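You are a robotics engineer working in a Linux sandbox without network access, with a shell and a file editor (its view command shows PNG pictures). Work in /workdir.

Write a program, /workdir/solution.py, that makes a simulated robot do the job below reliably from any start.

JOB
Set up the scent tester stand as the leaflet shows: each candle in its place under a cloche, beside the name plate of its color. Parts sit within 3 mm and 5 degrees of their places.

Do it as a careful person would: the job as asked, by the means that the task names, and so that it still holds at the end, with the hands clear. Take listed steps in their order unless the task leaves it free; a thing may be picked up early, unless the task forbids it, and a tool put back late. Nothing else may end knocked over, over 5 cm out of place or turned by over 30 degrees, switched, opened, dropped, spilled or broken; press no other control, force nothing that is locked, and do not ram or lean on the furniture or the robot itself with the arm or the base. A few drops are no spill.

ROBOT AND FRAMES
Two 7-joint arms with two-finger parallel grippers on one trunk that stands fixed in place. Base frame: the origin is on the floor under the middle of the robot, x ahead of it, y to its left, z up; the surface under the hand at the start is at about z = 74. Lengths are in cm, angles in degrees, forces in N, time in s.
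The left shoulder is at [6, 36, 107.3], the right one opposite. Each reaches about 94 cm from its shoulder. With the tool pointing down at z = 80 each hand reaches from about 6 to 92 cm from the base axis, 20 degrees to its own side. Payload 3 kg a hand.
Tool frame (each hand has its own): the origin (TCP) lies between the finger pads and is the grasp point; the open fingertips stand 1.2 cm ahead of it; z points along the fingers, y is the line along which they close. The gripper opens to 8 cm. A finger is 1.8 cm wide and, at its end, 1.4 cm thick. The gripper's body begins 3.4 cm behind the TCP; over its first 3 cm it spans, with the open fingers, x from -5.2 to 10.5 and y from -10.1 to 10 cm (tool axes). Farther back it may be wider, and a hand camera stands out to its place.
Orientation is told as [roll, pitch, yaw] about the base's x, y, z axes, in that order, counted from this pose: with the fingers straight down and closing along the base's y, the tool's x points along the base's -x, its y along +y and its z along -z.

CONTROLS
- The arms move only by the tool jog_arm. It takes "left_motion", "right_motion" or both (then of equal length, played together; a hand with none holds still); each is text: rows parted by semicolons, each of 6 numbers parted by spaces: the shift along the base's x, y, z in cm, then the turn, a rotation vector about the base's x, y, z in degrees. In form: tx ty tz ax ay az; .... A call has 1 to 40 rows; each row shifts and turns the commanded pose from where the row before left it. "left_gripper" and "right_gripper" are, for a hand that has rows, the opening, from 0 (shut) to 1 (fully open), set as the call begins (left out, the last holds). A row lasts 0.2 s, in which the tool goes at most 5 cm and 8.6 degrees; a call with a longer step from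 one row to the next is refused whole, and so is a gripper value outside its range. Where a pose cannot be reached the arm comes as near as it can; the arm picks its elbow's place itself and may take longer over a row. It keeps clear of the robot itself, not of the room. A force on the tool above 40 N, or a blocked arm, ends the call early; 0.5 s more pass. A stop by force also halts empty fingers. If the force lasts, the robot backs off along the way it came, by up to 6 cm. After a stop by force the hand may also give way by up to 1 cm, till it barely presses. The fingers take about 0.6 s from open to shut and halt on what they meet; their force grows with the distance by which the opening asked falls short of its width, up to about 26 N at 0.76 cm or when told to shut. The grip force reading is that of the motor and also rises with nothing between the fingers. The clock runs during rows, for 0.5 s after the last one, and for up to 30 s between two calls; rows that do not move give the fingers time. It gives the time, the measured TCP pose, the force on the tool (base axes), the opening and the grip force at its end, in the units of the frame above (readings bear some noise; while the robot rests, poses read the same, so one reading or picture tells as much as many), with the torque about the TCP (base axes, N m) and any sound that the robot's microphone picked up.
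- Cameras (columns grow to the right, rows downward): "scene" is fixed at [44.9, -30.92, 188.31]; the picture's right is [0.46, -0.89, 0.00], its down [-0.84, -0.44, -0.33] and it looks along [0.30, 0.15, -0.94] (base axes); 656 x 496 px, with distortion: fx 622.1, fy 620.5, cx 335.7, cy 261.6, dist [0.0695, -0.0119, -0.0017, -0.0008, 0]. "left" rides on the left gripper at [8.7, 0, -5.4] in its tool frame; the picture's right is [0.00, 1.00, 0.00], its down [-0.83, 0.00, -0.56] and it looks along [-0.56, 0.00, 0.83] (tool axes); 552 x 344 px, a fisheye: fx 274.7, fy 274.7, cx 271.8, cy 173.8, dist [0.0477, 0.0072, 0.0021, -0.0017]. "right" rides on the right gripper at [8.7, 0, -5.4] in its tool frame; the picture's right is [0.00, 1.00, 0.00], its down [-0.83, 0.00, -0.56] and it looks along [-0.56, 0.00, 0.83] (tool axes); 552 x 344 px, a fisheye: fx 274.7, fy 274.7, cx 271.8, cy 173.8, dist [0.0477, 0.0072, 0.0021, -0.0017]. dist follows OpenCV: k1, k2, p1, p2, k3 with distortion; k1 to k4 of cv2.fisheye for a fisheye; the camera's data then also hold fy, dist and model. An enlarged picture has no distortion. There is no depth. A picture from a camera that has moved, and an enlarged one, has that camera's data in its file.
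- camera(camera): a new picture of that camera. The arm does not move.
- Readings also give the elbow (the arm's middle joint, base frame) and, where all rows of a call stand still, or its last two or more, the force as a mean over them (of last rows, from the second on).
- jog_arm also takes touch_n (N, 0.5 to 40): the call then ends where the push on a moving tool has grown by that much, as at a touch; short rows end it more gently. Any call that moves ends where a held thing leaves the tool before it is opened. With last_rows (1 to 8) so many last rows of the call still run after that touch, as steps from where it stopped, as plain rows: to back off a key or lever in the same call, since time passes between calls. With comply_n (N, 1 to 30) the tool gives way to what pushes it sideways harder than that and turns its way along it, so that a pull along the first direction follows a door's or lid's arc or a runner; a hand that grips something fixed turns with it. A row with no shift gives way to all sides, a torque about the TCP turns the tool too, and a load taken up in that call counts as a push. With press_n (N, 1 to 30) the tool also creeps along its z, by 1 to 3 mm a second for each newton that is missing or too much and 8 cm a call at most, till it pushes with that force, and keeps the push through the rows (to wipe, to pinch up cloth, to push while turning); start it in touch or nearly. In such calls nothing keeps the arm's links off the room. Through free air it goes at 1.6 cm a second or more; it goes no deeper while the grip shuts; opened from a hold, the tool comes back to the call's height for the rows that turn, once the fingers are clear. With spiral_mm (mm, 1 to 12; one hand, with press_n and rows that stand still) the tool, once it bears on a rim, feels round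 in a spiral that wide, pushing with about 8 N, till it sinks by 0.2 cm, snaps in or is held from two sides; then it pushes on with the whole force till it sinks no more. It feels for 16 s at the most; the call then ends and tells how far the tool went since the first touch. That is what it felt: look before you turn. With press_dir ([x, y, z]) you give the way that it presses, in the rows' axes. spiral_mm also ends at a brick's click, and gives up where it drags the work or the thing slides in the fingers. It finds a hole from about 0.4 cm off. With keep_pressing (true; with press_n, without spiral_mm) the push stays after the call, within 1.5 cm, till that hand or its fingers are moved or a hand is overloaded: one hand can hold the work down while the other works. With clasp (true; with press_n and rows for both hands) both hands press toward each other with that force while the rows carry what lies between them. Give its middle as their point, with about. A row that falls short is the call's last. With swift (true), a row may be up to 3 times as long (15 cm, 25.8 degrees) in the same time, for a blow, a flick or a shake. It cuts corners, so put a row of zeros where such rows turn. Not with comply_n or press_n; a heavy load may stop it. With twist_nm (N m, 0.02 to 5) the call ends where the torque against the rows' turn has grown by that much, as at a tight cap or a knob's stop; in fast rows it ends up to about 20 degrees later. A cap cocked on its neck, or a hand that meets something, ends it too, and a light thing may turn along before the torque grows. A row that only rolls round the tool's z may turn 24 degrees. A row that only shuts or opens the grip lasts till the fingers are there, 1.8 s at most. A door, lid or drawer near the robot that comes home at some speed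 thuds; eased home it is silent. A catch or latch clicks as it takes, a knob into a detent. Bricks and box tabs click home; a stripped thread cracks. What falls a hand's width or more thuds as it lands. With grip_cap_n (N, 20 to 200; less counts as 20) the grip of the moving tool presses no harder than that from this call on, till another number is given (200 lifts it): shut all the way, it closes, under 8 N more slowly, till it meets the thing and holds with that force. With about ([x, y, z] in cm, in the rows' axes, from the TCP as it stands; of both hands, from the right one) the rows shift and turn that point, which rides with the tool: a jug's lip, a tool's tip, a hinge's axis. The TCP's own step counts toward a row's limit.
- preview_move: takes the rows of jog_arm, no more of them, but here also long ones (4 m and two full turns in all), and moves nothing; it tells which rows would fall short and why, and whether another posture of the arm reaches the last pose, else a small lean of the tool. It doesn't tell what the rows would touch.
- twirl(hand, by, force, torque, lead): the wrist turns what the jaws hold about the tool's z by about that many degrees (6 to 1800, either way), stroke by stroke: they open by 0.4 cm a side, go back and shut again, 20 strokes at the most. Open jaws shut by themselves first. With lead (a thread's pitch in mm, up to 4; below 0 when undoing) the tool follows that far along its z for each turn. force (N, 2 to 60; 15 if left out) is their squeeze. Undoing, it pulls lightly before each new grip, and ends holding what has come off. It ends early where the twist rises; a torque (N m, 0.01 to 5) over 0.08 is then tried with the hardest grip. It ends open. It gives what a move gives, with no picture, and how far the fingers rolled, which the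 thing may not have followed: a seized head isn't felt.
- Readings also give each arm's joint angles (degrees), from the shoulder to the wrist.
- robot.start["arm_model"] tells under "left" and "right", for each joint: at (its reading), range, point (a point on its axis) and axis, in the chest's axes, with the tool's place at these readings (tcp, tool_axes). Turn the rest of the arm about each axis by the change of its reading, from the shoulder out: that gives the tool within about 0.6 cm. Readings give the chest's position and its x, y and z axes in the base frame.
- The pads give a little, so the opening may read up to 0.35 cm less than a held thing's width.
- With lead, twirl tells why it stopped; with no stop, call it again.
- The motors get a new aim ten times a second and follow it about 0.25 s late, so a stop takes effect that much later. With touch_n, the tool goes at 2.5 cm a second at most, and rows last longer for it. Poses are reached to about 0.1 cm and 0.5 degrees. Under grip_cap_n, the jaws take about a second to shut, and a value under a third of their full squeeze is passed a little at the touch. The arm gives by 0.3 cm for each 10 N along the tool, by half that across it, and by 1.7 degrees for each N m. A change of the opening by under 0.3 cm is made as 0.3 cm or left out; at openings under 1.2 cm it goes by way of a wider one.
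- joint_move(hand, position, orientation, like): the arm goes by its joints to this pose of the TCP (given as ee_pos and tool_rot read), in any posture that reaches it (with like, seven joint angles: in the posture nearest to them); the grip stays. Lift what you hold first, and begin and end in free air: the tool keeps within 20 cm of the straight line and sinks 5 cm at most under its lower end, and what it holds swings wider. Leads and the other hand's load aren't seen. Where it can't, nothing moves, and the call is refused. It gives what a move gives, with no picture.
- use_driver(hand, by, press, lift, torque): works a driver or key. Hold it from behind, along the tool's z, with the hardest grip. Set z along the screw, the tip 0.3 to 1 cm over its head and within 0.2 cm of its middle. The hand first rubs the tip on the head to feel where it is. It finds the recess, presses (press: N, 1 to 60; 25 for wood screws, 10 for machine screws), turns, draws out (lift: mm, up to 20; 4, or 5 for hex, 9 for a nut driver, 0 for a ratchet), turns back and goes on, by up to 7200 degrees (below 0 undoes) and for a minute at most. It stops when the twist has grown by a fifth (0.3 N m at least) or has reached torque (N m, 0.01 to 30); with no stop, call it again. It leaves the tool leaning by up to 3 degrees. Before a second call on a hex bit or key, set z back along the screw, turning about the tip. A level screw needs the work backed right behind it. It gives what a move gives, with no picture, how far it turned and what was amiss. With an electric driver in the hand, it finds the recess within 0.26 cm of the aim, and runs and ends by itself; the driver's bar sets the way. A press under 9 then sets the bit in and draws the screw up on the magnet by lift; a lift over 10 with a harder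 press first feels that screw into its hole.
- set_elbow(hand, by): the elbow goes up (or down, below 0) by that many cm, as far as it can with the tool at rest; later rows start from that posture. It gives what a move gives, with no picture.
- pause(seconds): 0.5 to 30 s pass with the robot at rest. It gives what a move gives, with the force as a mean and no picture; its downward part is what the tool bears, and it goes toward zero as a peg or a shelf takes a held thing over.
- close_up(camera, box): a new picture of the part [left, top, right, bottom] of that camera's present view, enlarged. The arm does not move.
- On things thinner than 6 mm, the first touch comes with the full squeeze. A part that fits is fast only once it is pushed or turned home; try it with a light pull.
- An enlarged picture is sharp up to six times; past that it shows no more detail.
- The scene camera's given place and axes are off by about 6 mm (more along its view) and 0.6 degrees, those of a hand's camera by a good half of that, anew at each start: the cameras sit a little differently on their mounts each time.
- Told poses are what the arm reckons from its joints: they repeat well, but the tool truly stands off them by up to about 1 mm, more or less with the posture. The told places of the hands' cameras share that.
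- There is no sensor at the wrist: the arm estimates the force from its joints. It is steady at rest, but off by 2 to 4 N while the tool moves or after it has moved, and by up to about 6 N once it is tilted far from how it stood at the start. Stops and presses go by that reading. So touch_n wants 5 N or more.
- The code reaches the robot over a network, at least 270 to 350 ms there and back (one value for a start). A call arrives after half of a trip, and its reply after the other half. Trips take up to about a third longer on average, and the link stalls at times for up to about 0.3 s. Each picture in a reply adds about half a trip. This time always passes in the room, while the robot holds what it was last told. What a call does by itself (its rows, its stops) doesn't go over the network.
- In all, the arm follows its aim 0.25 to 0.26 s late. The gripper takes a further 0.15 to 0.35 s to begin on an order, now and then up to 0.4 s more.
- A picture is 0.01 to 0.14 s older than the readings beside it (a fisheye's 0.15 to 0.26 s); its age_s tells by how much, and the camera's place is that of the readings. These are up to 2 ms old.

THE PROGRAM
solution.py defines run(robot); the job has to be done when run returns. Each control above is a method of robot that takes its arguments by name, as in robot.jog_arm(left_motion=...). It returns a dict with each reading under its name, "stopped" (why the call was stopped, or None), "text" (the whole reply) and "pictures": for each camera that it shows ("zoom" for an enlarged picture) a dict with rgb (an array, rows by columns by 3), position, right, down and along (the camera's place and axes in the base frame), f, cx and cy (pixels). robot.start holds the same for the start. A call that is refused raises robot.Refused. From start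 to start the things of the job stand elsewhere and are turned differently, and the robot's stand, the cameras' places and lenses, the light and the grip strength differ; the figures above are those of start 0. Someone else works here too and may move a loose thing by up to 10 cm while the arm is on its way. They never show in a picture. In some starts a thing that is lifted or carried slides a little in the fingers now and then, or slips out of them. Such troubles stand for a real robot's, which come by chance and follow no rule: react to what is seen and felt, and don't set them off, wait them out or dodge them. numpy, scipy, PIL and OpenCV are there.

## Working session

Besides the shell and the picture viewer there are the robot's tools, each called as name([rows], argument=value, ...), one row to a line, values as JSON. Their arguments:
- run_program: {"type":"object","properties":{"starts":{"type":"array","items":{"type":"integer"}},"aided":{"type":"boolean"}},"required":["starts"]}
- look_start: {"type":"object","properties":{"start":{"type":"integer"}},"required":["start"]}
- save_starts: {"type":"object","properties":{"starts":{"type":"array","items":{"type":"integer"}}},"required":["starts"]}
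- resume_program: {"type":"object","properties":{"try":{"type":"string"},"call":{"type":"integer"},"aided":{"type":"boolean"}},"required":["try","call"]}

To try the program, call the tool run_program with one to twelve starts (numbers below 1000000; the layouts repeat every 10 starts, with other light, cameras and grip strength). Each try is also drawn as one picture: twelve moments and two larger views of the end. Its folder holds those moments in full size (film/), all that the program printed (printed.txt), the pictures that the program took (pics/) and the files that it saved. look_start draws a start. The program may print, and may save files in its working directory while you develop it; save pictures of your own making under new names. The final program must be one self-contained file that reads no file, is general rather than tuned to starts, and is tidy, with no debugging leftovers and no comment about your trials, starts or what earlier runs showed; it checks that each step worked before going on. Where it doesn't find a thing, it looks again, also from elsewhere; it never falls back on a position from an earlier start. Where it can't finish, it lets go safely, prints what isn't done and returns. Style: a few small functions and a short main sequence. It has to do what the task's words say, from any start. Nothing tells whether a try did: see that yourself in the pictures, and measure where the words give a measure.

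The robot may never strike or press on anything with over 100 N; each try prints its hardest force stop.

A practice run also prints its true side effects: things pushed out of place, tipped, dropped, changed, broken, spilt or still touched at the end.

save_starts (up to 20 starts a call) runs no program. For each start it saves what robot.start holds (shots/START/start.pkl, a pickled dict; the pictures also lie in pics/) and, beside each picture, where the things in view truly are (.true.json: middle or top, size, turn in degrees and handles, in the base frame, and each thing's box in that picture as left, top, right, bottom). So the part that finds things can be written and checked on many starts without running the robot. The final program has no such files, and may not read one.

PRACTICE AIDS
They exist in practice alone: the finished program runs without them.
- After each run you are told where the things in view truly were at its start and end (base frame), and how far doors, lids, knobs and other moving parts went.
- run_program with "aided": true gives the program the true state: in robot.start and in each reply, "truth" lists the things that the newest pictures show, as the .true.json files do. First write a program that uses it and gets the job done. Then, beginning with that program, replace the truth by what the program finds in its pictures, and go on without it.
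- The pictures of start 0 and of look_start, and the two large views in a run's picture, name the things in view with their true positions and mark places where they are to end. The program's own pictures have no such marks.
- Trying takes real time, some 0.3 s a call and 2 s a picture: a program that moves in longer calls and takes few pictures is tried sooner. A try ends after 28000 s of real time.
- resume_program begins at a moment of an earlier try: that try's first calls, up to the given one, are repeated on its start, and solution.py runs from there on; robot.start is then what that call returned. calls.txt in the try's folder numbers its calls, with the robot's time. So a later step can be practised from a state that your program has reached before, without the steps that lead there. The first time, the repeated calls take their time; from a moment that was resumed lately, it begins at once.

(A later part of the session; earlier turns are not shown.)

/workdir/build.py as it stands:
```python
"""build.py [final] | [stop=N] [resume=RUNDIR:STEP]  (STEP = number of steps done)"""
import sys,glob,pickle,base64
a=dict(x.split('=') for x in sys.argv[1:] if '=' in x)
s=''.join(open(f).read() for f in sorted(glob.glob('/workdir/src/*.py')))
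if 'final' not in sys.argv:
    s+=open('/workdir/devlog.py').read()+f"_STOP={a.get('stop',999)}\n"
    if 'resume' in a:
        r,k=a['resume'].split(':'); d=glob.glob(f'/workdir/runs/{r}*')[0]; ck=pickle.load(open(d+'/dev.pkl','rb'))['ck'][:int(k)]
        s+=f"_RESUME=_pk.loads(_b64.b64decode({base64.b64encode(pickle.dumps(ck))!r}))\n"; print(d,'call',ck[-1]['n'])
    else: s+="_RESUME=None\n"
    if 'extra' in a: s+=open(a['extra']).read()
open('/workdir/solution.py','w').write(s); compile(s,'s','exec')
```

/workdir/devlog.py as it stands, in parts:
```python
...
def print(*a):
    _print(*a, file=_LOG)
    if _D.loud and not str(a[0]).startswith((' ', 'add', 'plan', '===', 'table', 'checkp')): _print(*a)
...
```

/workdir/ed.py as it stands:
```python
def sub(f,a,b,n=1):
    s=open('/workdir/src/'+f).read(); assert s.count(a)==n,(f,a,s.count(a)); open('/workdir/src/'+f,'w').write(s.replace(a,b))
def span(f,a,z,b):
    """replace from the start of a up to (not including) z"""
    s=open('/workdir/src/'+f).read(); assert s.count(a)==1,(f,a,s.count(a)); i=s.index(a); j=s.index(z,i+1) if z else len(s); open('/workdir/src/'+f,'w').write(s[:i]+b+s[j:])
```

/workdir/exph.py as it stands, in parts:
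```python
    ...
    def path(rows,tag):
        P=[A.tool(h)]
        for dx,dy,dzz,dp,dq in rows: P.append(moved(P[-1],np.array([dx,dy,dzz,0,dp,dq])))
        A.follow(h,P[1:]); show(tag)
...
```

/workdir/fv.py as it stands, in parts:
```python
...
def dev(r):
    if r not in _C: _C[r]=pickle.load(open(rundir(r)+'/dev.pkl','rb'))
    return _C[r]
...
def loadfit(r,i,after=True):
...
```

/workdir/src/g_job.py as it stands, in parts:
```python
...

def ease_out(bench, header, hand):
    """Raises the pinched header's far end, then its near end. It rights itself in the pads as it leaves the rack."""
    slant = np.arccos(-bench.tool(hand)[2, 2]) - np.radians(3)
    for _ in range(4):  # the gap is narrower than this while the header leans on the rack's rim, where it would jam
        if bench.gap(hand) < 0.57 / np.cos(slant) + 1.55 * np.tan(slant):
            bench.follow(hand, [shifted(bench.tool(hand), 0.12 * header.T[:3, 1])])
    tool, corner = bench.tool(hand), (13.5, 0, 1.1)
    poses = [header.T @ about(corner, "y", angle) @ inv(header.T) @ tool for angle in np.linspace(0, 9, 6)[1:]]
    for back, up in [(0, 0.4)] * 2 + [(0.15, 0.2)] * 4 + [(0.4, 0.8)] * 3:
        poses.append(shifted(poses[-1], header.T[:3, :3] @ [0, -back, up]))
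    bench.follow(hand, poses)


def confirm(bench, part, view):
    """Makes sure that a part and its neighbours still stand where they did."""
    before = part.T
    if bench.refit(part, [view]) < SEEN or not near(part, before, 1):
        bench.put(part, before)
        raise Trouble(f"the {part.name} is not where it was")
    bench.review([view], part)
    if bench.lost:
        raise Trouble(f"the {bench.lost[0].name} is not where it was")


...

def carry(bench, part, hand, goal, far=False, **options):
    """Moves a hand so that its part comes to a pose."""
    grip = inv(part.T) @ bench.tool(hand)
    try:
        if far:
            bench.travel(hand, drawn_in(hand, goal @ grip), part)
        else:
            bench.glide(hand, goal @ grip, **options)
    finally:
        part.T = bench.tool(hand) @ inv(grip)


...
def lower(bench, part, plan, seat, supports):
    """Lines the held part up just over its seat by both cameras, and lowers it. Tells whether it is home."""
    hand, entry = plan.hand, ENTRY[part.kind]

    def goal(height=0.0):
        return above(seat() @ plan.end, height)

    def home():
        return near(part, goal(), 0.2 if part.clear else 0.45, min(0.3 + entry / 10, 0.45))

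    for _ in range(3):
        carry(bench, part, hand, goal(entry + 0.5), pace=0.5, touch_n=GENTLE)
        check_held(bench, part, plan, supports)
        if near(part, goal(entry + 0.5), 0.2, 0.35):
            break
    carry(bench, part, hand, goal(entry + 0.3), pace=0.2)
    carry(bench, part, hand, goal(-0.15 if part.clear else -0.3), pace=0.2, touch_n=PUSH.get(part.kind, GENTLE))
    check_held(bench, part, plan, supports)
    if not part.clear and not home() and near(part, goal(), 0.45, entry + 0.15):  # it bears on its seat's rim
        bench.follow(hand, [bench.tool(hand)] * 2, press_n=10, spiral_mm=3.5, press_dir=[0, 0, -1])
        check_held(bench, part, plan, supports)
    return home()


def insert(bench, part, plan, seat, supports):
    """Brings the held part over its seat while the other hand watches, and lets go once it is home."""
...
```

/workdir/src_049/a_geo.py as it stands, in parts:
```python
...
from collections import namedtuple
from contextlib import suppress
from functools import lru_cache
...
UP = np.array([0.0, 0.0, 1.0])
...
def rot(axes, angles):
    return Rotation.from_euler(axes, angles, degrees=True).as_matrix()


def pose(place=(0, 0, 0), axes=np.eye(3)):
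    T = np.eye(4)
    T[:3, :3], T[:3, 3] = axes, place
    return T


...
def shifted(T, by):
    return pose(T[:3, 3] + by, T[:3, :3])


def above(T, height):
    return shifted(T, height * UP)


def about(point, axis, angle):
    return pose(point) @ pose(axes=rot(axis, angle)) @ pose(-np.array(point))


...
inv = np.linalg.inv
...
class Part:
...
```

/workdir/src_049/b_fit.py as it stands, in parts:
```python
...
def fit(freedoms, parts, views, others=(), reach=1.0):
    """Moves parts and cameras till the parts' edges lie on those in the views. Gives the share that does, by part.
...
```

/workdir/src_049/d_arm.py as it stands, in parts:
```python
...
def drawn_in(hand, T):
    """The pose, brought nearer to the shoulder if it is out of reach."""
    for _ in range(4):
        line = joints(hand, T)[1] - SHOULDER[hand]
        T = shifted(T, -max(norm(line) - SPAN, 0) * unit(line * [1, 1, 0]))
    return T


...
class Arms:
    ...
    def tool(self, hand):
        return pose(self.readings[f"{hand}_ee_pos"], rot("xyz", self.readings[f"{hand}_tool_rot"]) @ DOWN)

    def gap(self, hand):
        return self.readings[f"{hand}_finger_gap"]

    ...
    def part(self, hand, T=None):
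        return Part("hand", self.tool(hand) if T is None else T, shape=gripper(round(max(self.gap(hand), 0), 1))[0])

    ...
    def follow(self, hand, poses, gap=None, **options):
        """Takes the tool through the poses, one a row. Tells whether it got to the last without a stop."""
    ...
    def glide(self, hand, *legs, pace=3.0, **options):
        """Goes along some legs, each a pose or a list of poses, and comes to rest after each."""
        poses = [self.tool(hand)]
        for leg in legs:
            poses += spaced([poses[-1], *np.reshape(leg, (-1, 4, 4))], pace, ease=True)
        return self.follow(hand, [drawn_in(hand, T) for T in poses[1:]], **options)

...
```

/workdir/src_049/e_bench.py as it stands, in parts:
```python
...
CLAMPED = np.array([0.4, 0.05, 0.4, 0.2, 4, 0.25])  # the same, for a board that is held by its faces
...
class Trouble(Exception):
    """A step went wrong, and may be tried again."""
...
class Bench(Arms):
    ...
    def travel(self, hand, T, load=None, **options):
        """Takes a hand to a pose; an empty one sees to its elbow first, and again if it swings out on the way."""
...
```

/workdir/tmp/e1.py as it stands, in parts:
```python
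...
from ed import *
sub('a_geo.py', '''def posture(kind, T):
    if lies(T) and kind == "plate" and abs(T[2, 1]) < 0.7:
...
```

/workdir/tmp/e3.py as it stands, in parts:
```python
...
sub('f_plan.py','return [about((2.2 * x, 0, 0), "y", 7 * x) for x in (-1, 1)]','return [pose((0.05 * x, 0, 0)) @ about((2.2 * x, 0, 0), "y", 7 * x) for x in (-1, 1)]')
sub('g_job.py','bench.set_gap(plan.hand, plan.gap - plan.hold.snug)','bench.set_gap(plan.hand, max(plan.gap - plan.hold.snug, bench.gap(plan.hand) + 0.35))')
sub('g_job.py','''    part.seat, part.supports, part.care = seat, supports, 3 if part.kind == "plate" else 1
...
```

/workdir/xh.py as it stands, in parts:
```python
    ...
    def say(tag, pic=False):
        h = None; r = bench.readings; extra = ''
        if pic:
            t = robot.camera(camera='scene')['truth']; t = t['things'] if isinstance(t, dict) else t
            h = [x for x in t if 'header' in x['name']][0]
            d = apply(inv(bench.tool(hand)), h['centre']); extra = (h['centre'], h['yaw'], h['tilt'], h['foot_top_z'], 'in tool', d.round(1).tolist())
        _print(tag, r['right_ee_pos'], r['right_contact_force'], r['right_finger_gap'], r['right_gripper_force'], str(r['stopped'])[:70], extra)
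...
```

```bash
cd /workdir && python - <<'E'
import sys; sys.path.insert(0,'/workdir')
from ed import *
span('g_job.py','def ease_out(','def confirm(','''def ease_out(bench, header, hand):
    """Raises the pinched header's far end, then its near end. It rights itself in the pads as it leaves the rack."""
    slant, back = np.arccos(-bench.tool(hand)[2, 2]) - np.radians(3), header.T[:3, 1]
    for _ in range(4):  # the gap is narrower than this while the header leans on the rack's rim, where it would jam
        if bench.gap(hand) < 0.57 / np.cos(slant) + 1.55 * np.tan(slant):
            bench.follow(hand, [shifted(bench.tool(hand), 0.12 * back)])
    start = bench.tool(hand)
    rolled = [header.T @ about((13.5, 0, 1.1), "y", angle) @ inv(header.T) @ start for angle in (1.8, 3.6, 5.4, 7.2, 9)]
    bench.follow(hand, [*rolled, above(rolled[-1], 0.4), above(rolled[-1], 0.8)])
    for _ in range(4):  # the arm gives a little, and the header has room to lean only once it is half out
        if bench.tool(hand)[2, 3] < start[2, 3] + 0.5:
            bench.follow(hand, [above(bench.tool(hand), 0.35)])
    for steps in ([(0.25, 0.1)] * 3, [(0.15, 0.3)] * 4):
        bench.follow(hand, [shifted(bench.tool(hand), up * UP - out * back) for out, up in np.cumsum(steps, 0)])
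    if bench.gap(hand) > 0.85:
        bench.glide(hand, start, pace=0.4, touch_n=15)
        raise Trouble("the header sticks in its rack")


''')
sub('g_job.py','''def carry(bench, part, hand, goal, far=False, **options):
    """Moves a hand so that its part comes to a pose."""
    grip = inv(part.T) @ bench.tool(hand)
    try:
        if far:
            bench.travel(hand, drawn_in(hand, goal @ grip), part)
        else:
            bench.glide(hand, goal @ grip, **options)
    finally:
        part.T = bench.tool(hand) @ inv(grip)
''','''@contextmanager
def riding(bench, part, hand):
    """Gives the tool's pose on a held part, and takes the part to have gone along with whatever the hand does."""
    grip = inv(part.T) @ bench.tool(hand)
    try:
        yield grip
    finally:
        part.T = bench.tool(hand) @ inv(grip)


def carry(bench, part, hand, goal, far=False, **options):
    """Moves a hand so that its part comes to a pose."""
    with riding(bench, part, hand) as grip:
        if far:
            bench.travel(hand, drawn_in(hand, goal @ grip), part)
        else:
            bench.glide(hand, goal @ grip, **options)
''')
sub('g_job.py','''        bench.follow(hand, [bench.tool(hand)] * 2, press_n=10, spiral_mm=3.5, press_dir=[0, 0, -1])
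''','''        with riding(bench, part, hand):
            bench.follow(hand, [bench.tool(hand)] * 2, press_n=10, spiral_mm=3.5, press_dir=[0, 0, -1])
''')
sub('a_geo.py','from contextlib import suppress','from contextlib import contextmanager, suppress')
s=open('xh.py').read()
s=s[:s.index('#BODY')]+'''#BODY
    f = bench.follow
    def g(*a, **k):
        r = f(*a, **k); say('f'); return r
    bench.follow = g
    ease_out(bench, Part('header', H), hand); bench.glide(hand, above(bench.tool(hand), 4), pace=0.7); say('out', 1)
'''
open('xh.py','w').write(s)
E
cat ed.py; grep -n "def confirm" src/g_job.py; python build.py extra=xh.py
```

```text
def sub(f,a,b,n=1):
    s=open('/workdir/src/'+f).read(); assert s.count(a)==n,(f,a,s.count(a)); open('/workdir/src/'+f,'w').write(s.replace(a,b))
def span(f,a,z,b):
    """replace from the start of a up to (not including) z"""
    s=open('/workdir/src/'+f).read(); assert s.count(a)==1,(f,a,s.count(a)); i=s.index(a); j=s.index(z,i+1) if z else len(s); open('/workdir/src/'+f,'w').write(s[:i]+b+s[j:])
52:def confirm(bench, part, view):
```

resume_program(try="049_start282", call=64, aided=true)

```text
start 282: the program crashed; ended at 220 s after 5 calls; force stops 0; side effects: bar header is still touched; picture: runs/056_start282/film.png
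truly, at the start (base frame, cm): walnut stand base middle [75.5, -9.4, 74.8], turned -85.0 degrees; stepped side middle [75.4, -44.3, 83.5], turned -90.0 degrees; stepped side middle [75.4, -50.7, 83.5], turned -90.0 degrees; tester tier middle [76.5, 25.4, 74.6], turned 3.0 degrees; tester tier middle [75.3, 40.9, 74.6], turned 29.0 degrees; header board middle [90.9, -9.0, 76.9], turned -90.0 degrees; purple tester candle middle [73.4, 15.4, 75.2], turned -103.0 degrees; glass cloche middle [59.0, -25.2, 77.2], turned 2.0 degrees; purple name plate middle [79.3, 10.5, 76.6], turned -90.0 degrees; green tester candle middle [62.7, 14.9, 75.2], turned -103.0 degrees; glass cloche middle [61.7, -37.4, 77.2], turned 156.0 degrees; green name plate middle [84.5, 10.5, 76.6], turned -90.0 degrees; yellow tester candle middle [72.1, 9.4, 75.2], turned 7.0 degrees; glass cloche middle [86.5, -28.9, 77.2], turned -87.0 degrees; yellow name plate middle [79.3, 17.1, 76.6], turned -90.0 degrees; pink tester candle middle [56.5, 7.8, 75.2], turned 91.0 degrees
truly, at the end (base frame, cm): walnut stand base middle [66.6, -9.3, 74.8], turned -90.0 degrees; stepped side middle [75.4, -44.3, 83.5], turned -90.0 degrees; stepped side middle [75.4, -50.7, 83.5], turned -90.0 degrees; tester tier middle [76.5, 25.4, 74.6], turned 3.0 degrees; tester tier middle [75.3, 40.9, 74.6], turned 29.0 degrees; header board middle [90.7, -9.1, 78.0], turned -91.0 degrees; purple tester candle middle [73.4, 15.4, 75.2], turned -103.0 degrees; glass cloche middle [71.0, -33.4, 77.2], turned -13.0 degrees; purple name plate middle [79.3, 10.5, 76.6], turned -90.0 degrees; green tester candle middle [62.7, 14.9, 75.2], turned -103.0 degrees; glass cloche middle [61.7, -37.4, 77.2], turned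 156.0 degrees; green name plate middle [84.5, 10.5, 76.6], turned -90.0 degrees; yellow tester candle middle [72.1, 9.4, 75.2], turned 7.0 degrees; glass cloche middle [86.5, -28.9, 77.2], turned -87.0 degrees; yellow name plate middle [79.3, 17.1, 76.6], turned -90.0 degrees; pink tester candle middle [56.5, 7.8, 75.2], turned 91.0 degrees
start [90.66, -21.02, 77.75] [-10.9, 0.5, 5.8] 1.26 17.6 None 
f [90.6, -21.37, 78.17] [-11.6, -0.3, -4.5] 1.19 17.6 None 
f [90.59, -21.37, 78.56] [-12.7, -0.5, -5.2] 1.22 17.3 None 
f [90.31, -21.3, 79.3] [5.3, 3.5, -3.8] 1.15 19.2 None 
f [90.15, -21.16, 80.17] [27.5, 7.6, -12.0] 1.15 19.3 None 
f [90.05, -21.3, 79.01] [1.3, 0.5, 1.0] 0.61 19.3 stopped in row 10 (right hand): the force on the tool changed by as mu 
Traceback (most recent call last):
  File "solution.py", line 1761, in run
    ease_out(bench, Part('header', H), hand); bench.glide(hand, above(bench.tool(hand), 4), pace=0.7); say('out', 1)
    ~~~~~~~~^^^^^^^^^^^^^^^^^^^^^^^^^^^^^^^^
  File "solution.py", line 1656, in g
    r = f(*a, **k)
  File "solution.py", line 1240, in ease_out
    raise Trouble("the header sticks in its rack")
<run_path>.Trouble: the header sticks in its rack
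```

resume_program(try="036_start231", call=64, aided=true)

```text
start 231: the program ran to its end; ended at 230 s after 10 calls; force stops 0; side effects: bar header is still touched; picture: runs/057_start231/film.png
truly, at the start (base frame, cm): walnut stand base middle [75.7, -10.0, 74.8], turned -89.0 degrees; stepped side middle [75.4, -44.3, 83.5], turned -90.0 degrees; stepped side middle [75.4, -50.7, 83.5], turned -90.0 degrees; tester tier middle [72.4, 25.2, 74.6], turned 2.0 degrees; tester tier middle [81.9, 43.3, 74.6], turned 32.0 degrees; header board middle [90.9, -9.0, 76.9], turned -90.0 degrees; purple tester candle middle [74.9, 17.1, 75.2], turned -79.0 degrees; glass cloche middle [59.2, -27.6, 77.2], turned 176.0 degrees; purple name plate middle [79.3, 10.5, 76.6], turned -90.0 degrees; green tester candle middle [69.0, 17.4, 75.2], turned -178.0 degrees; glass cloche middle [62.8, -35.5, 77.2], turned -49.0 degrees; green name plate middle [84.5, 10.5, 76.6], turned -90.0 degrees; yellow tester candle middle [71.1, 8.6, 75.2], turned -44.0 degrees; glass cloche middle [85.9, -30.6, 77.2], turned -108.0 degrees; yellow name plate middle [79.3, 17.1, 76.6], turned -90.0 degrees; pink tester candle middle [60.1, 7.6, 75.2], turned 98.0 degrees
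truly, at the end (base frame, cm): walnut stand base middle [66.9, -9.9, 74.8], turned -90.0 degrees; stepped side middle [75.4, -44.3, 83.5], turned -90.0 degrees; stepped side middle [75.4, -50.7, 83.5], turned -90.0 degrees; tester tier middle [72.4, 25.2, 74.6], turned 2.0 degrees; tester tier middle [81.9, 43.3, 74.6], turned 32.0 degrees; header board middle [91.9, -9.1, 82.3], turned -96.0 degrees; purple tester candle middle [74.9, 17.1, 75.2], turned -79.0 degrees; glass cloche middle [59.2, -27.6, 77.2], turned 176.0 degrees; purple name plate middle [79.3, 10.5, 76.6], turned -90.0 degrees; green tester candle middle [69.0, 17.4, 75.2], turned -178.0 degrees; glass cloche middle [62.8, -35.5, 77.2], turned -49.0 degrees; green name plate middle [84.5, 10.5, 76.6], turned -90.0 degrees; yellow tester candle middle [71.1, 8.6, 75.2], turned -44.0 degrees; glass cloche middle [85.9, -30.6, 77.2], turned -108.0 degrees; yellow name plate middle [79.3, 17.1, 76.6], turned -90.0 degrees; pink tester candle middle [60.1, 7.6, 75.2], turned 98.0 degrees
start [90.53, -21.01, 77.71] [-11.1, 0.9, 5.5] 1.15 20.0 None 
f [90.55, -21.01, 77.71] [-18.6, 0.6, 6.3] 1.15 20.0 None 
f [90.58, -21.01, 77.74] [-22.1, -1.3, 6.4] 1.18 21.1 None 
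f [90.62, -21.01, 77.73] [-23.3, -1.5, 6.6] 1.18 21.6 None 
f [90.75, -21.01, 77.74] [-22.9, -0.7, 7.0] 1.31 22.2 None 
f [90.79, -21.36, 77.9] [-14.4, 1.9, -5.1] 1.34 21.1 None 
f [90.74, -21.38, 78.38] [-17.0, 0.8, -2.7] 1.31 19.9 None 
f [90.67, -21.44, 79.56] [3.3, -1.1, 2.3] 0.61 20.6 None 
f [89.97, -21.4, 80.61] [0.1, 0.7, 1.4] 0.61 20.1 None 
f [89.96, -21.4, 84.63] [-0.7, 1.0, 0.6] 0.61 19.9 None 
out [89.96, -21.4, 84.63] [-0.7, 1.0, 0.6] 0.61 19.9 None ([91.9, -9.1, 82.3], -96.0, 26, [78.7, 85.8], 'in tool', [11.8, 0.0, 4.6])
```

resume_program(try="049_start286", call=92, aided=true)

```text
start 286: the program ran to its end; ended at 316 s after 7 calls; force stops 0; side effects: bar header is still touched; picture: runs/058_start286/film.png
truly, at the start (base frame, cm): walnut stand base middle [74.7, -9.0, 74.8], turned -90.0 degrees; stepped side middle [75.4, -44.3, 83.5], turned -90.0 degrees; stepped side middle [75.4, -50.7, 83.5], turned -90.0 degrees; tester tier middle [81.1, 28.5, 74.6], turned -2.0 degrees; tester tier middle [82.2, 44.5, 74.6], turned 153.0 degrees; header board middle [90.9, -9.0, 76.9], turned -90.0 degrees; purple tester candle middle [70.7, 17.4, 75.2], turned 72.0 degrees; glass cloche middle [59.1, -23.8, 77.2], turned -102.0 degrees; purple name plate middle [79.3, 10.5, 76.6], turned -90.0 degrees; green tester candle middle [61.3, 19.2, 75.2], turned -44.0 degrees; glass cloche middle [66.9, -35.4, 77.2], turned -83.0 degrees; green name plate middle [84.5, 10.5, 76.6], turned -90.0 degrees; yellow tester candle middle [65.4, 8.9, 75.2], turned 177.0 degrees; glass cloche middle [78.2, -27.5, 77.2], turned 176.0 degrees; yellow name plate middle [79.3, 17.1, 76.6], turned -90.0 degrees; pink tester candle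 middle [59.4, 1.1, 75.2], turned 32.0 degrees
truly, at the end (base frame, cm): walnut stand base middle [67.0, -9.3, 74.8], turned -90.0 degrees; stepped side middle [75.4, -44.3, 83.5], turned -90.0 degrees; stepped side middle [75.4, -50.7, 83.5], turned -90.0 degrees; tester tier middle [81.1, 28.5, 74.6], turned -2.0 degrees; tester tier middle [82.2, 44.5, 74.6], turned 153.0 degrees; header board middle [91.4, -9.5, 83.4], turned -94.0 degrees; purple tester candle middle [70.7, 17.4, 75.2], turned 72.0 degrees; glass cloche middle [59.0, -31.1, 77.2], turned -117.0 degrees; purple name plate middle [79.3, 10.5, 76.6], turned -90.0 degrees; green tester candle middle [61.3, 19.2, 75.2], turned -44.0 degrees; glass cloche middle [66.9, -35.4, 77.2], turned -83.0 degrees; green name plate middle [84.5, 10.5, 76.6], turned -90.0 degrees; yellow tester candle middle [65.4, 8.9, 75.2], turned 177.0 degrees; glass cloche middle [78.2, -27.5, 77.2], turned 176.0 degrees; yellow name plate middle [79.3, 17.1, 76.6], turned -90.0 degrees; pink tester candle middle [58.8, 29.0, 75.2], turned 47.0 degrees
start [90.62, -21.01, 77.76] [-12.4, -2.0, 6.3] 1.22 17.3 None 
f [90.53, -21.37, 77.86] [-8.4, 1.8, -5.9] 1.15 19.4 None 
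f [90.53, -21.38, 77.88] [-5.7, 3.2, -11.5] 1.13 18.8 None 
f [90.52, -21.31, 78.98] [-13.7, -1.6, -3.3] 1.13 18.7 None 
f [90.37, -21.44, 79.68] [-1.4, 0.2, 1.2] 0.6 35.0 stopped in row 3 (right hand): the held thing left the tool; the comma 
f [89.82, -21.49, 80.94] [-1.0, -0.9, -1.8] 0.6 17.8 None 
f [89.74, -21.47, 84.89] [0.1, 1.4, -1.6] 0.6 18.1 None 
out [89.74, -21.47, 84.89] [0.1, 1.4, -1.6] 0.6 18.1 None ([91.4, -9.5, 83.4], -94.0, 25, [81.0, 85.8], 'in tool', [11.6, -0.0, 3.6])
```

```bash
cd /workdir && sed -i "s/r = f(\*a, \*\*k); say('f'); return r/r = f(*a, **k); say('f', 1); return r/" xh.py && python build.py extra=xh.py
```

```text
(no output)
```

resume_program(try="049_start282", call=64, aided=true)

```text
start 282: the program ran to its end; ended at 224 s after 11 calls; force stops 0; side effects: bar header is still touched; picture: runs/059_start282/film.png
truly, at the start (base frame, cm): walnut stand base middle [75.5, -9.4, 74.8], turned -85.0 degrees; stepped side middle [75.4, -44.3, 83.5], turned -90.0 degrees; stepped side middle [75.4, -50.7, 83.5], turned -90.0 degrees; tester tier middle [76.5, 25.4, 74.6], turned 3.0 degrees; tester tier middle [75.3, 40.9, 74.6], turned 29.0 degrees; header board middle [90.9, -9.0, 76.9], turned -90.0 degrees; purple tester candle middle [73.4, 15.4, 75.2], turned -103.0 degrees; glass cloche middle [59.0, -25.2, 77.2], turned 2.0 degrees; purple name plate middle [79.3, 10.5, 76.6], turned -90.0 degrees; green tester candle middle [62.7, 14.9, 75.2], turned -103.0 degrees; glass cloche middle [61.7, -37.4, 77.2], turned 156.0 degrees; green name plate middle [84.5, 10.5, 76.6], turned -90.0 degrees; yellow tester candle middle [72.1, 9.4, 75.2], turned 7.0 degrees; glass cloche middle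 [86.5, -28.9, 77.2], turned -87.0 degrees; yellow name plate middle [79.3, 17.1, 76.6], turned -90.0 degrees; pink tester candle middle [56.5, 7.8, 75.2], turned 91.0 degrees
truly, at the end (base frame, cm): walnut stand base middle [66.6, -9.3, 74.8], turned -90.0 degrees; stepped side middle [75.4, -44.3, 83.5], turned -90.0 degrees; stepped side middle [75.4, -50.7, 83.5], turned -90.0 degrees; tester tier middle [76.5, 25.4, 74.6], turned 3.0 degrees; tester tier middle [75.3, 40.9, 74.6], turned 29.0 degrees; header board middle [91.2, -9.4, 83.3], turned -96.0 degrees; purple tester candle middle [73.4, 15.4, 75.2], turned -103.0 degrees; glass cloche middle [71.0, -33.4, 77.2], turned -13.0 degrees; purple name plate middle [79.3, 10.5, 76.6], turned -90.0 degrees; green tester candle middle [62.7, 14.9, 75.2], turned -103.0 degrees; green name plate middle [84.5, 10.5, 76.6], turned -90.0 degrees; yellow tester candle middle [72.1, 9.4, 75.2], turned 7.0 degrees; glass cloche middle [86.5, -28.9, 77.2], turned -87.0 degrees; yellow name plate middle [79.3, 17.1, 76.6], turned -90.0 degrees; pink tester candle middle [56.5, 7.8, 75.2], turned 91.0 degrees; glass cloche middle [82.3, -36.9, 77.2], turned -95.0 degrees
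start [90.66, -21.02, 77.75] [-10.9, 0.5, 5.8] 1.26 17.6 None 
f [90.54, -21.45, 78.12] [-10.9, -0.1, -4.7] 1.15 19.1 None ([90.7, -9.4, 78.9], -90.0, 9, [74.9, 82.9], 'in tool', [12.0, -0.3, 1.0])
f [90.53, -21.42, 78.44] [-12.4, -0.5, -6.2] 1.12 18.5 None ([90.7, -9.3, 78.9], -90.0, 9, [75.2, 82.7], 'in tool', [12.1, -0.4, 1.3])
f [90.24, -21.45, 79.5] [0.2, -0.4, -0.3] 0.61 20.0 None ([91.8, -9.5, 78.1], -96.0, 25, [75.0, 81.1], 'in tool', [11.6, 0.0, 3.5])
f [89.69, -21.45, 80.71] [0.9, -0.1, -0.7] 0.61 20.0 None ([91.3, -9.4, 79.3], -96.0, 25, [76.4, 82.3], 'in tool', [11.7, 0.0, 3.6])
f [89.64, -21.45, 84.69] [-0.4, -0.7, -0.5] 0.61 19.5 None ([91.2, -9.4, 83.3], -96.0, 25, [80.3, 86.3], 'in tool', [11.7, -0.0, 3.6])
out [89.64, -21.45, 84.69] [-0.4, -0.7, -0.5] 0.61 19.5 None ([91.2, -9.4, 83.3], -96.0, 25, [80.3, 86.2], 'in tool', [11.7, -0.0, 3.6])
```

```bash
cd /workdir && python - <<'E'
import sys; sys.path.insert(0,'/workdir')
from ed import *
span('g_job.py','def ease_out(','def confirm(','''def ease_out(bench, header, hand):
    """Raises the pinched header's far end, then its near end. It rights itself in the pads as it leaves the rack."""
    def heave(*rows):
        poses = [bench.tool(hand)]
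        for roll, up, out in rows:
            rolled = header.T @ about((13.5, 0, 1.1), "y", roll) @ inv(header.T) @ poses[-1]
            poses.append(shifted(rolled, header.T[:3, :3] @ [0, -out, up]))
        bench.follow(hand, poses[1:])

    slant, low = np.arccos(-bench.tool(hand)[2, 2]) - np.radians(3), bench.tool(hand)[2, 3]
    for _ in range(4):  # the gap is narrower than this while the header leans on the rack's rim, where it would jam
        if bench.gap(hand) < 0.57 / np.cos(slant) + 1.55 * np.tan(slant):
            heave((0, 0, -0.12))
    heave(*[(1.8, 0, 0)] * 5, *[(0, 0.4, 0)] * 2)
    for _ in range(4):  # the arm gives a little, and the header has room to lean only once it is half out
        if bench.tool(hand)[2, 3] < low + 0.5:
            heave((1.5, 0.35, 0))
    heave(*[(0.7, 0.1, 0.25)] * 3)
    for _ in range(3):
        if bench.gap(hand) > 0.8:
            heave(*[(2, 0.2, 0)] * 2)


''')
E
sed -i "s/r = f(\*a, \*\*k); say('f', 1); return r/r = f(*a, **k); say('f'); return r/" xh.py && python build.py extra=xh.py
```

```text
(no output)
```

resume_program(try="049_start282", call=64, aided=true)

```text
start 282: the program ran to its end; ended at 220 s after 5 calls; force stops 0; side effects: bar header is still touched; picture: runs/060_start282/film.png
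truly, at the start (base frame, cm): walnut stand base middle [75.5, -9.4, 74.8], turned -85.0 degrees; stepped side middle [75.4, -44.3, 83.5], turned -90.0 degrees; stepped side middle [75.4, -50.7, 83.5], turned -90.0 degrees; tester tier middle [76.5, 25.4, 74.6], turned 3.0 degrees; tester tier middle [75.3, 40.9, 74.6], turned 29.0 degrees; header board middle [90.9, -9.0, 76.9], turned -90.0 degrees; purple tester candle middle [73.4, 15.4, 75.2], turned -103.0 degrees; glass cloche middle [59.0, -25.2, 77.2], turned 2.0 degrees; purple name plate middle [79.3, 10.5, 76.6], turned -90.0 degrees; green tester candle middle [62.7, 14.9, 75.2], turned -103.0 degrees; glass cloche middle [61.7, -37.4, 77.2], turned 156.0 degrees; green name plate middle [84.5, 10.5, 76.6], turned -90.0 degrees; yellow tester candle middle [72.1, 9.4, 75.2], turned 7.0 degrees; glass cloche middle [86.5, -28.9, 77.2], turned -87.0 degrees; yellow name plate middle [79.3, 17.1, 76.6], turned -90.0 degrees; pink tester candle middle [56.5, 7.8, 75.2], turned 91.0 degrees
truly, at the end (base frame, cm): walnut stand base middle [66.6, -9.3, 74.8], turned -90.0 degrees; stepped side middle [75.4, -44.3, 83.5], turned -90.0 degrees; stepped side middle [75.4, -50.7, 83.5], turned -90.0 degrees; tester tier middle [76.5, 25.4, 74.6], turned 3.0 degrees; tester tier middle [75.3, 40.9, 74.6], turned 29.0 degrees; header board middle [92.2, -9.6, 82.0], turned -98.0 degrees; purple tester candle middle [73.4, 15.4, 75.2], turned -103.0 degrees; glass cloche middle [71.0, -33.4, 77.2], turned -13.0 degrees; purple name plate middle [79.3, 10.5, 76.6], turned -90.0 degrees; green tester candle middle [62.7, 14.9, 75.2], turned -103.0 degrees; glass cloche middle [61.7, -37.4, 77.2], turned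 156.0 degrees; green name plate middle [84.5, 10.5, 76.6], turned -90.0 degrees; yellow tester candle middle [72.1, 9.4, 75.2], turned 7.0 degrees; glass cloche middle [86.5, -28.9, 77.2], turned -87.0 degrees; yellow name plate middle [79.3, 17.1, 76.6], turned -90.0 degrees; pink tester candle middle [56.5, 7.8, 75.2], turned 91.0 degrees
start [90.66, -21.02, 77.75] [-10.9, 0.5, 5.8] 1.26 17.6 None 
f [90.54, -21.45, 78.12] [-10.9, -0.1, -4.7] 1.15 19.1 None 
f [90.48, -21.53, 78.43] [-11.6, -1.4, -4.9] 1.12 17.7 None 
f [90.26, -21.64, 79.56] [1.2, -0.6, -2.1] 0.61 18.3 None 
f [90.25, -21.59, 83.54] [1.0, 0.4, -1.8] 0.61 17.8 None 
out [90.25, -21.59, 83.54] [1.0, 0.4, -1.8] 0.61 17.8 None ([92.2, -9.6, 81.9], -98.0, 25, [78.8, 85.1], 'in tool', [11.4, -0.0, 4.6])
```

resume_program(try="038_start249", call=64, aided=true)

```text
start 249: the program ran to its end; ended at 219 s after 6 calls; force stops 0; side effects: bar header is still touched; picture: runs/061_start249/film.png
truly, at the start (base frame, cm): walnut stand base middle [75.6, -14.5, 74.8], turned -88.0 degrees; stepped side middle [75.4, -49.3, 83.5], turned -90.0 degrees; stepped side middle [75.4, -55.7, 83.5], turned -90.0 degrees; tester tier middle [74.4, 20.2, 74.6], turned 0.0 degrees; tester tier middle [73.4, 32.5, 74.6], turned -175.0 degrees; header board middle [90.9, -14.0, 76.9], turned -90.0 degrees; purple tester candle middle [66.8, 12.5, 75.2], turned -75.0 degrees; glass cloche middle [59.5, -30.0, 77.2], turned 178.0 degrees; purple name plate middle [79.3, 5.5, 76.6], turned -90.0 degrees; green tester candle middle [60.5, 13.0, 75.2], turned -163.0 degrees; glass cloche middle [61.6, -38.9, 77.2], turned 79.0 degrees; green name plate middle [84.5, 5.5, 76.6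], turned -90.0 degrees; yellow tester candle middle [65.0, 6.2, 75.2], turned -101.0 degrees; glass cloche middle [75.1, -34.7, 77.2], turned -75.0 degrees; yellow name plate middle [79.3, 12.1, 76.6], turned -90.0 degrees; pink tester candle middle [71.3, 6.0, 75.2], turned -67.0 degrees
truly, at the end (base frame, cm): walnut stand base middle [66.8, -14.5, 74.8], turned -89.0 degrees; stepped side middle [75.4, -49.3, 83.5], turned -90.0 degrees; stepped side middle [75.4, -55.7, 83.5], turned -90.0 degrees; tester tier middle [74.4, 20.2, 74.6], turned 0.0 degrees; tester tier middle [73.4, 32.5, 74.6], turned -175.0 degrees; header board middle [92.3, -14.7, 81.8], turned -98.0 degrees; purple tester candle middle [66.8, 12.5, 75.2], turned -75.0 degrees; glass cloche middle [59.1, -48.7, 77.2], turned 164.0 degrees; purple name plate middle [79.3, 5.5, 76.6], turned -90.0 degrees; green tester candle middle [60.5, 13.0, 75.2], turned -163.0 degrees; glass cloche middle [61.6, -38.9, 77.2], turned 79.0 degrees; green name plate middle [84.5, 5.5, 76.6], turned -90.0 degrees; yellow tester candle middle [65.0, 6.2, 75.2], turned -101.0 degrees; glass cloche middle [75.1, -34.7, 77.2], turned -75.0 degrees; yellow name plate middle [79.3, 12.1, 76.6], turned -90.0 degrees; pink tester candle middle [71.3, 6.0, 75.2], turned -67.0 degrees
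start [90.67, -26.33, 77.67] [-11.1, -1.1, 5.0] 1.17 17.2 None 
f [90.52, -26.65, 77.77] [-5.6, 1.2, -7.1] 1.03 18.4 None 
f [90.52, -26.7, 77.81] [-2.7, 2.3, -12.8] 1.03 17.7 None 
f [90.51, -26.63, 79.03] [-11.1, 2.9, -3.7] 1.03 17.7 None 
f [90.22, -26.98, 79.76] [1.7, 0.3, 0.9] 0.59 21.8 None 
f [90.19, -26.96, 83.72] [-0.1, 1.1, -1.8] 0.59 21.7 None 
out [90.19, -26.96, 83.72] [-0.1, 1.1, -1.8] 0.59 21.7 None ([92.3, -14.7, 81.8], -98.0, 22, [78.6, 84.9], 'in tool', [11.4, 0.1, 5.3])
```

```bash
cd /workdir && cat > t37.py <<'E'
from fv import *
for d in sorted(sum((glob.glob(f'runs/{r}_*') for r in sys.argv[1:]),[])):
    r=d[5:]; F=dev(r)['fits']
    for i,f in enumerate(F):
        if f['parts'][0][0]=='header' and len(f['freedoms'][0])==3 and len(f['views'])==1 and f['parts'][0][2][2,3]>78 and f['parts'][0][2][0,3]>85:
            tool=f['freedoms'][0][2]; G=inv(f['after'][0])@tool; res=[]
            for a in range(-24,13,6):
                fr,P,V,O,reach=loadfit(r,i,after=False); P[0].T=tool@pose(axes=rot('y',a))@inv(tool)@P[0].T
                sh=fit([([P[0]],CLAMPED,tool)],P,V,O,1.5)[P[0]]; H=inv(P[0].T)@tool
                res.append((round(sh,2),round(np.degrees(np.arctan2(H[0,2],-H[2,2])),1),a,H[:3,3].round(1).tolist()))
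            print(r[-3:],round(np.degrees(np.arctan2(G[0,2],-G[2,2])),1),round(f['share'][0],2),'| best',*max(res),' '.join(f'{x[0]:.2f}' for x in res)); break
E
python t37.py 048 049
```

```text
270 11.1 0.43 | best 0.74 13.5 12 [12.2, 0.0, 2.5] 0.16 0.16 0.18 0.18 0.16 0.40 0.74
271 -16.5 0.63 | best 0.68 -7.0 0 [12.4, 0.0, 4.4] 0.58 0.59 0.60 0.62 0.68 0.59 0.56
272 -17.9 0.71 | best 0.73 -20.6 -18 [12.3, 0.0, 4.1] 0.63 0.73 0.71 0.68 0.58 0.52 0.51
273 -7.4 0.78 | best 0.8 -10.4 -12 [12.2, 0.1, 3.1] 0.76 0.77 0.80 0.78 0.76 0.74 0.65
274 6.6 0.66 | best 0.7 4.4 0 [12.4, -0.1, 3.1] 0.30 0.37 0.57 0.68 0.70 0.66 0.64
275 -2.5 0.75 | best 0.75 -2.1 0 [12.2, -0.0, 3.5] 0.54 0.63 0.67 0.74 0.75 0.72 0.70
276 -6.8 0.71 | best 0.74 -11.2 -12 [12.3, 0.1, 3.3] 0.72 0.73 0.74 0.72 0.68 0.66 0.58
277 1.9 0.39 | best 0.62 8.4 12 [12.2, 0.1, 2.8] 0.28 0.27 0.32 0.33 0.38 0.62 0.62
278 -3.3 0.69 | best 0.69 -5.0 -6 [12.2, -0.1, 3.2] 0.49 0.56 0.59 0.69 0.68 0.63 0.57
279 -10.9 0.79 | best 0.81 -12.3 -12 [12.1, 0.0, 3.4] 0.79 0.81 0.81 0.79 0.78 0.80 0.77
280 2.0 0.77 | best 0.78 4.0 12 [12.2, 0.2, 3.3] 0.58 0.56 0.65 0.78 0.76 0.77 0.78
281 -5.4 0.65 | best 0.66 -6.3 -6 [12.2, 0.1, 3.6] 0.57 0.62 0.66 0.66 0.59 0.58 0.62
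282 -2.5 0.65 | best 0.77 -18.5 -18 [12.2, -0.0, 3.6] 0.71 0.77 0.76 0.65 0.64 0.63 0.60
283 -6.9 0.75 | best 0.74 -7.3 -6 [12.2, -0.1, 3.2] 0.72 0.73 0.74 0.74 0.73 0.67 0.65
284 -7.3 0.71 | best 0.72 -7.1 -6 [12.3, -0.0, 3.6] 0.67 0.69 0.67 0.72 0.71 0.70 0.67
285 -10.6 0.76 | best 0.75 -9.8 -6 [12.2, 0.1, 3.5] 0.71 0.74 0.72 0.75 0.73 0.67 0.55
287 -10.6 0.72 | best 0.73 -13.0 -12 [12.4, 0.1, 3.2] 0.71 0.72 0.73 0.71 0.66 0.65 0.54
288 -8.1 0.69 | best 0.73 -11.6 -12 [12.1, -0.0, 3.2] 0.67 0.72 0.73 0.69 0.69 0.67 0.69
289 -6.1 0.74 | best 0.75 -7.0 -6 [12.4, 0.1, 3.9] 0.65 0.71 0.72 0.75 0.72 0.64 0.65
290 -1.5 0.68 | best 0.75 -4.3 -6 [12.4, 0.1, 3.1] 0.61 0.66 0.72 0.75 0.74 0.65 0.59
291 -11.3 0.54 | best 0.62 -18.2 -18 [12.2, -0.0, 3.5] 0.60 0.62 0.50 0.53 0.55 0.45 0.55
292 -11.7 0.71 | best 0.75 -20.9 -24 [12.2, -0.1, 3.0] 0.75 0.73 0.71 0.70 0.70 0.64 0.39
293 -10.8 0.65 | best 0.68 0.6 6 [12.2, 0.0, 4.2] 0.56 0.51 0.55 0.64 0.65 0.68 0.64
```

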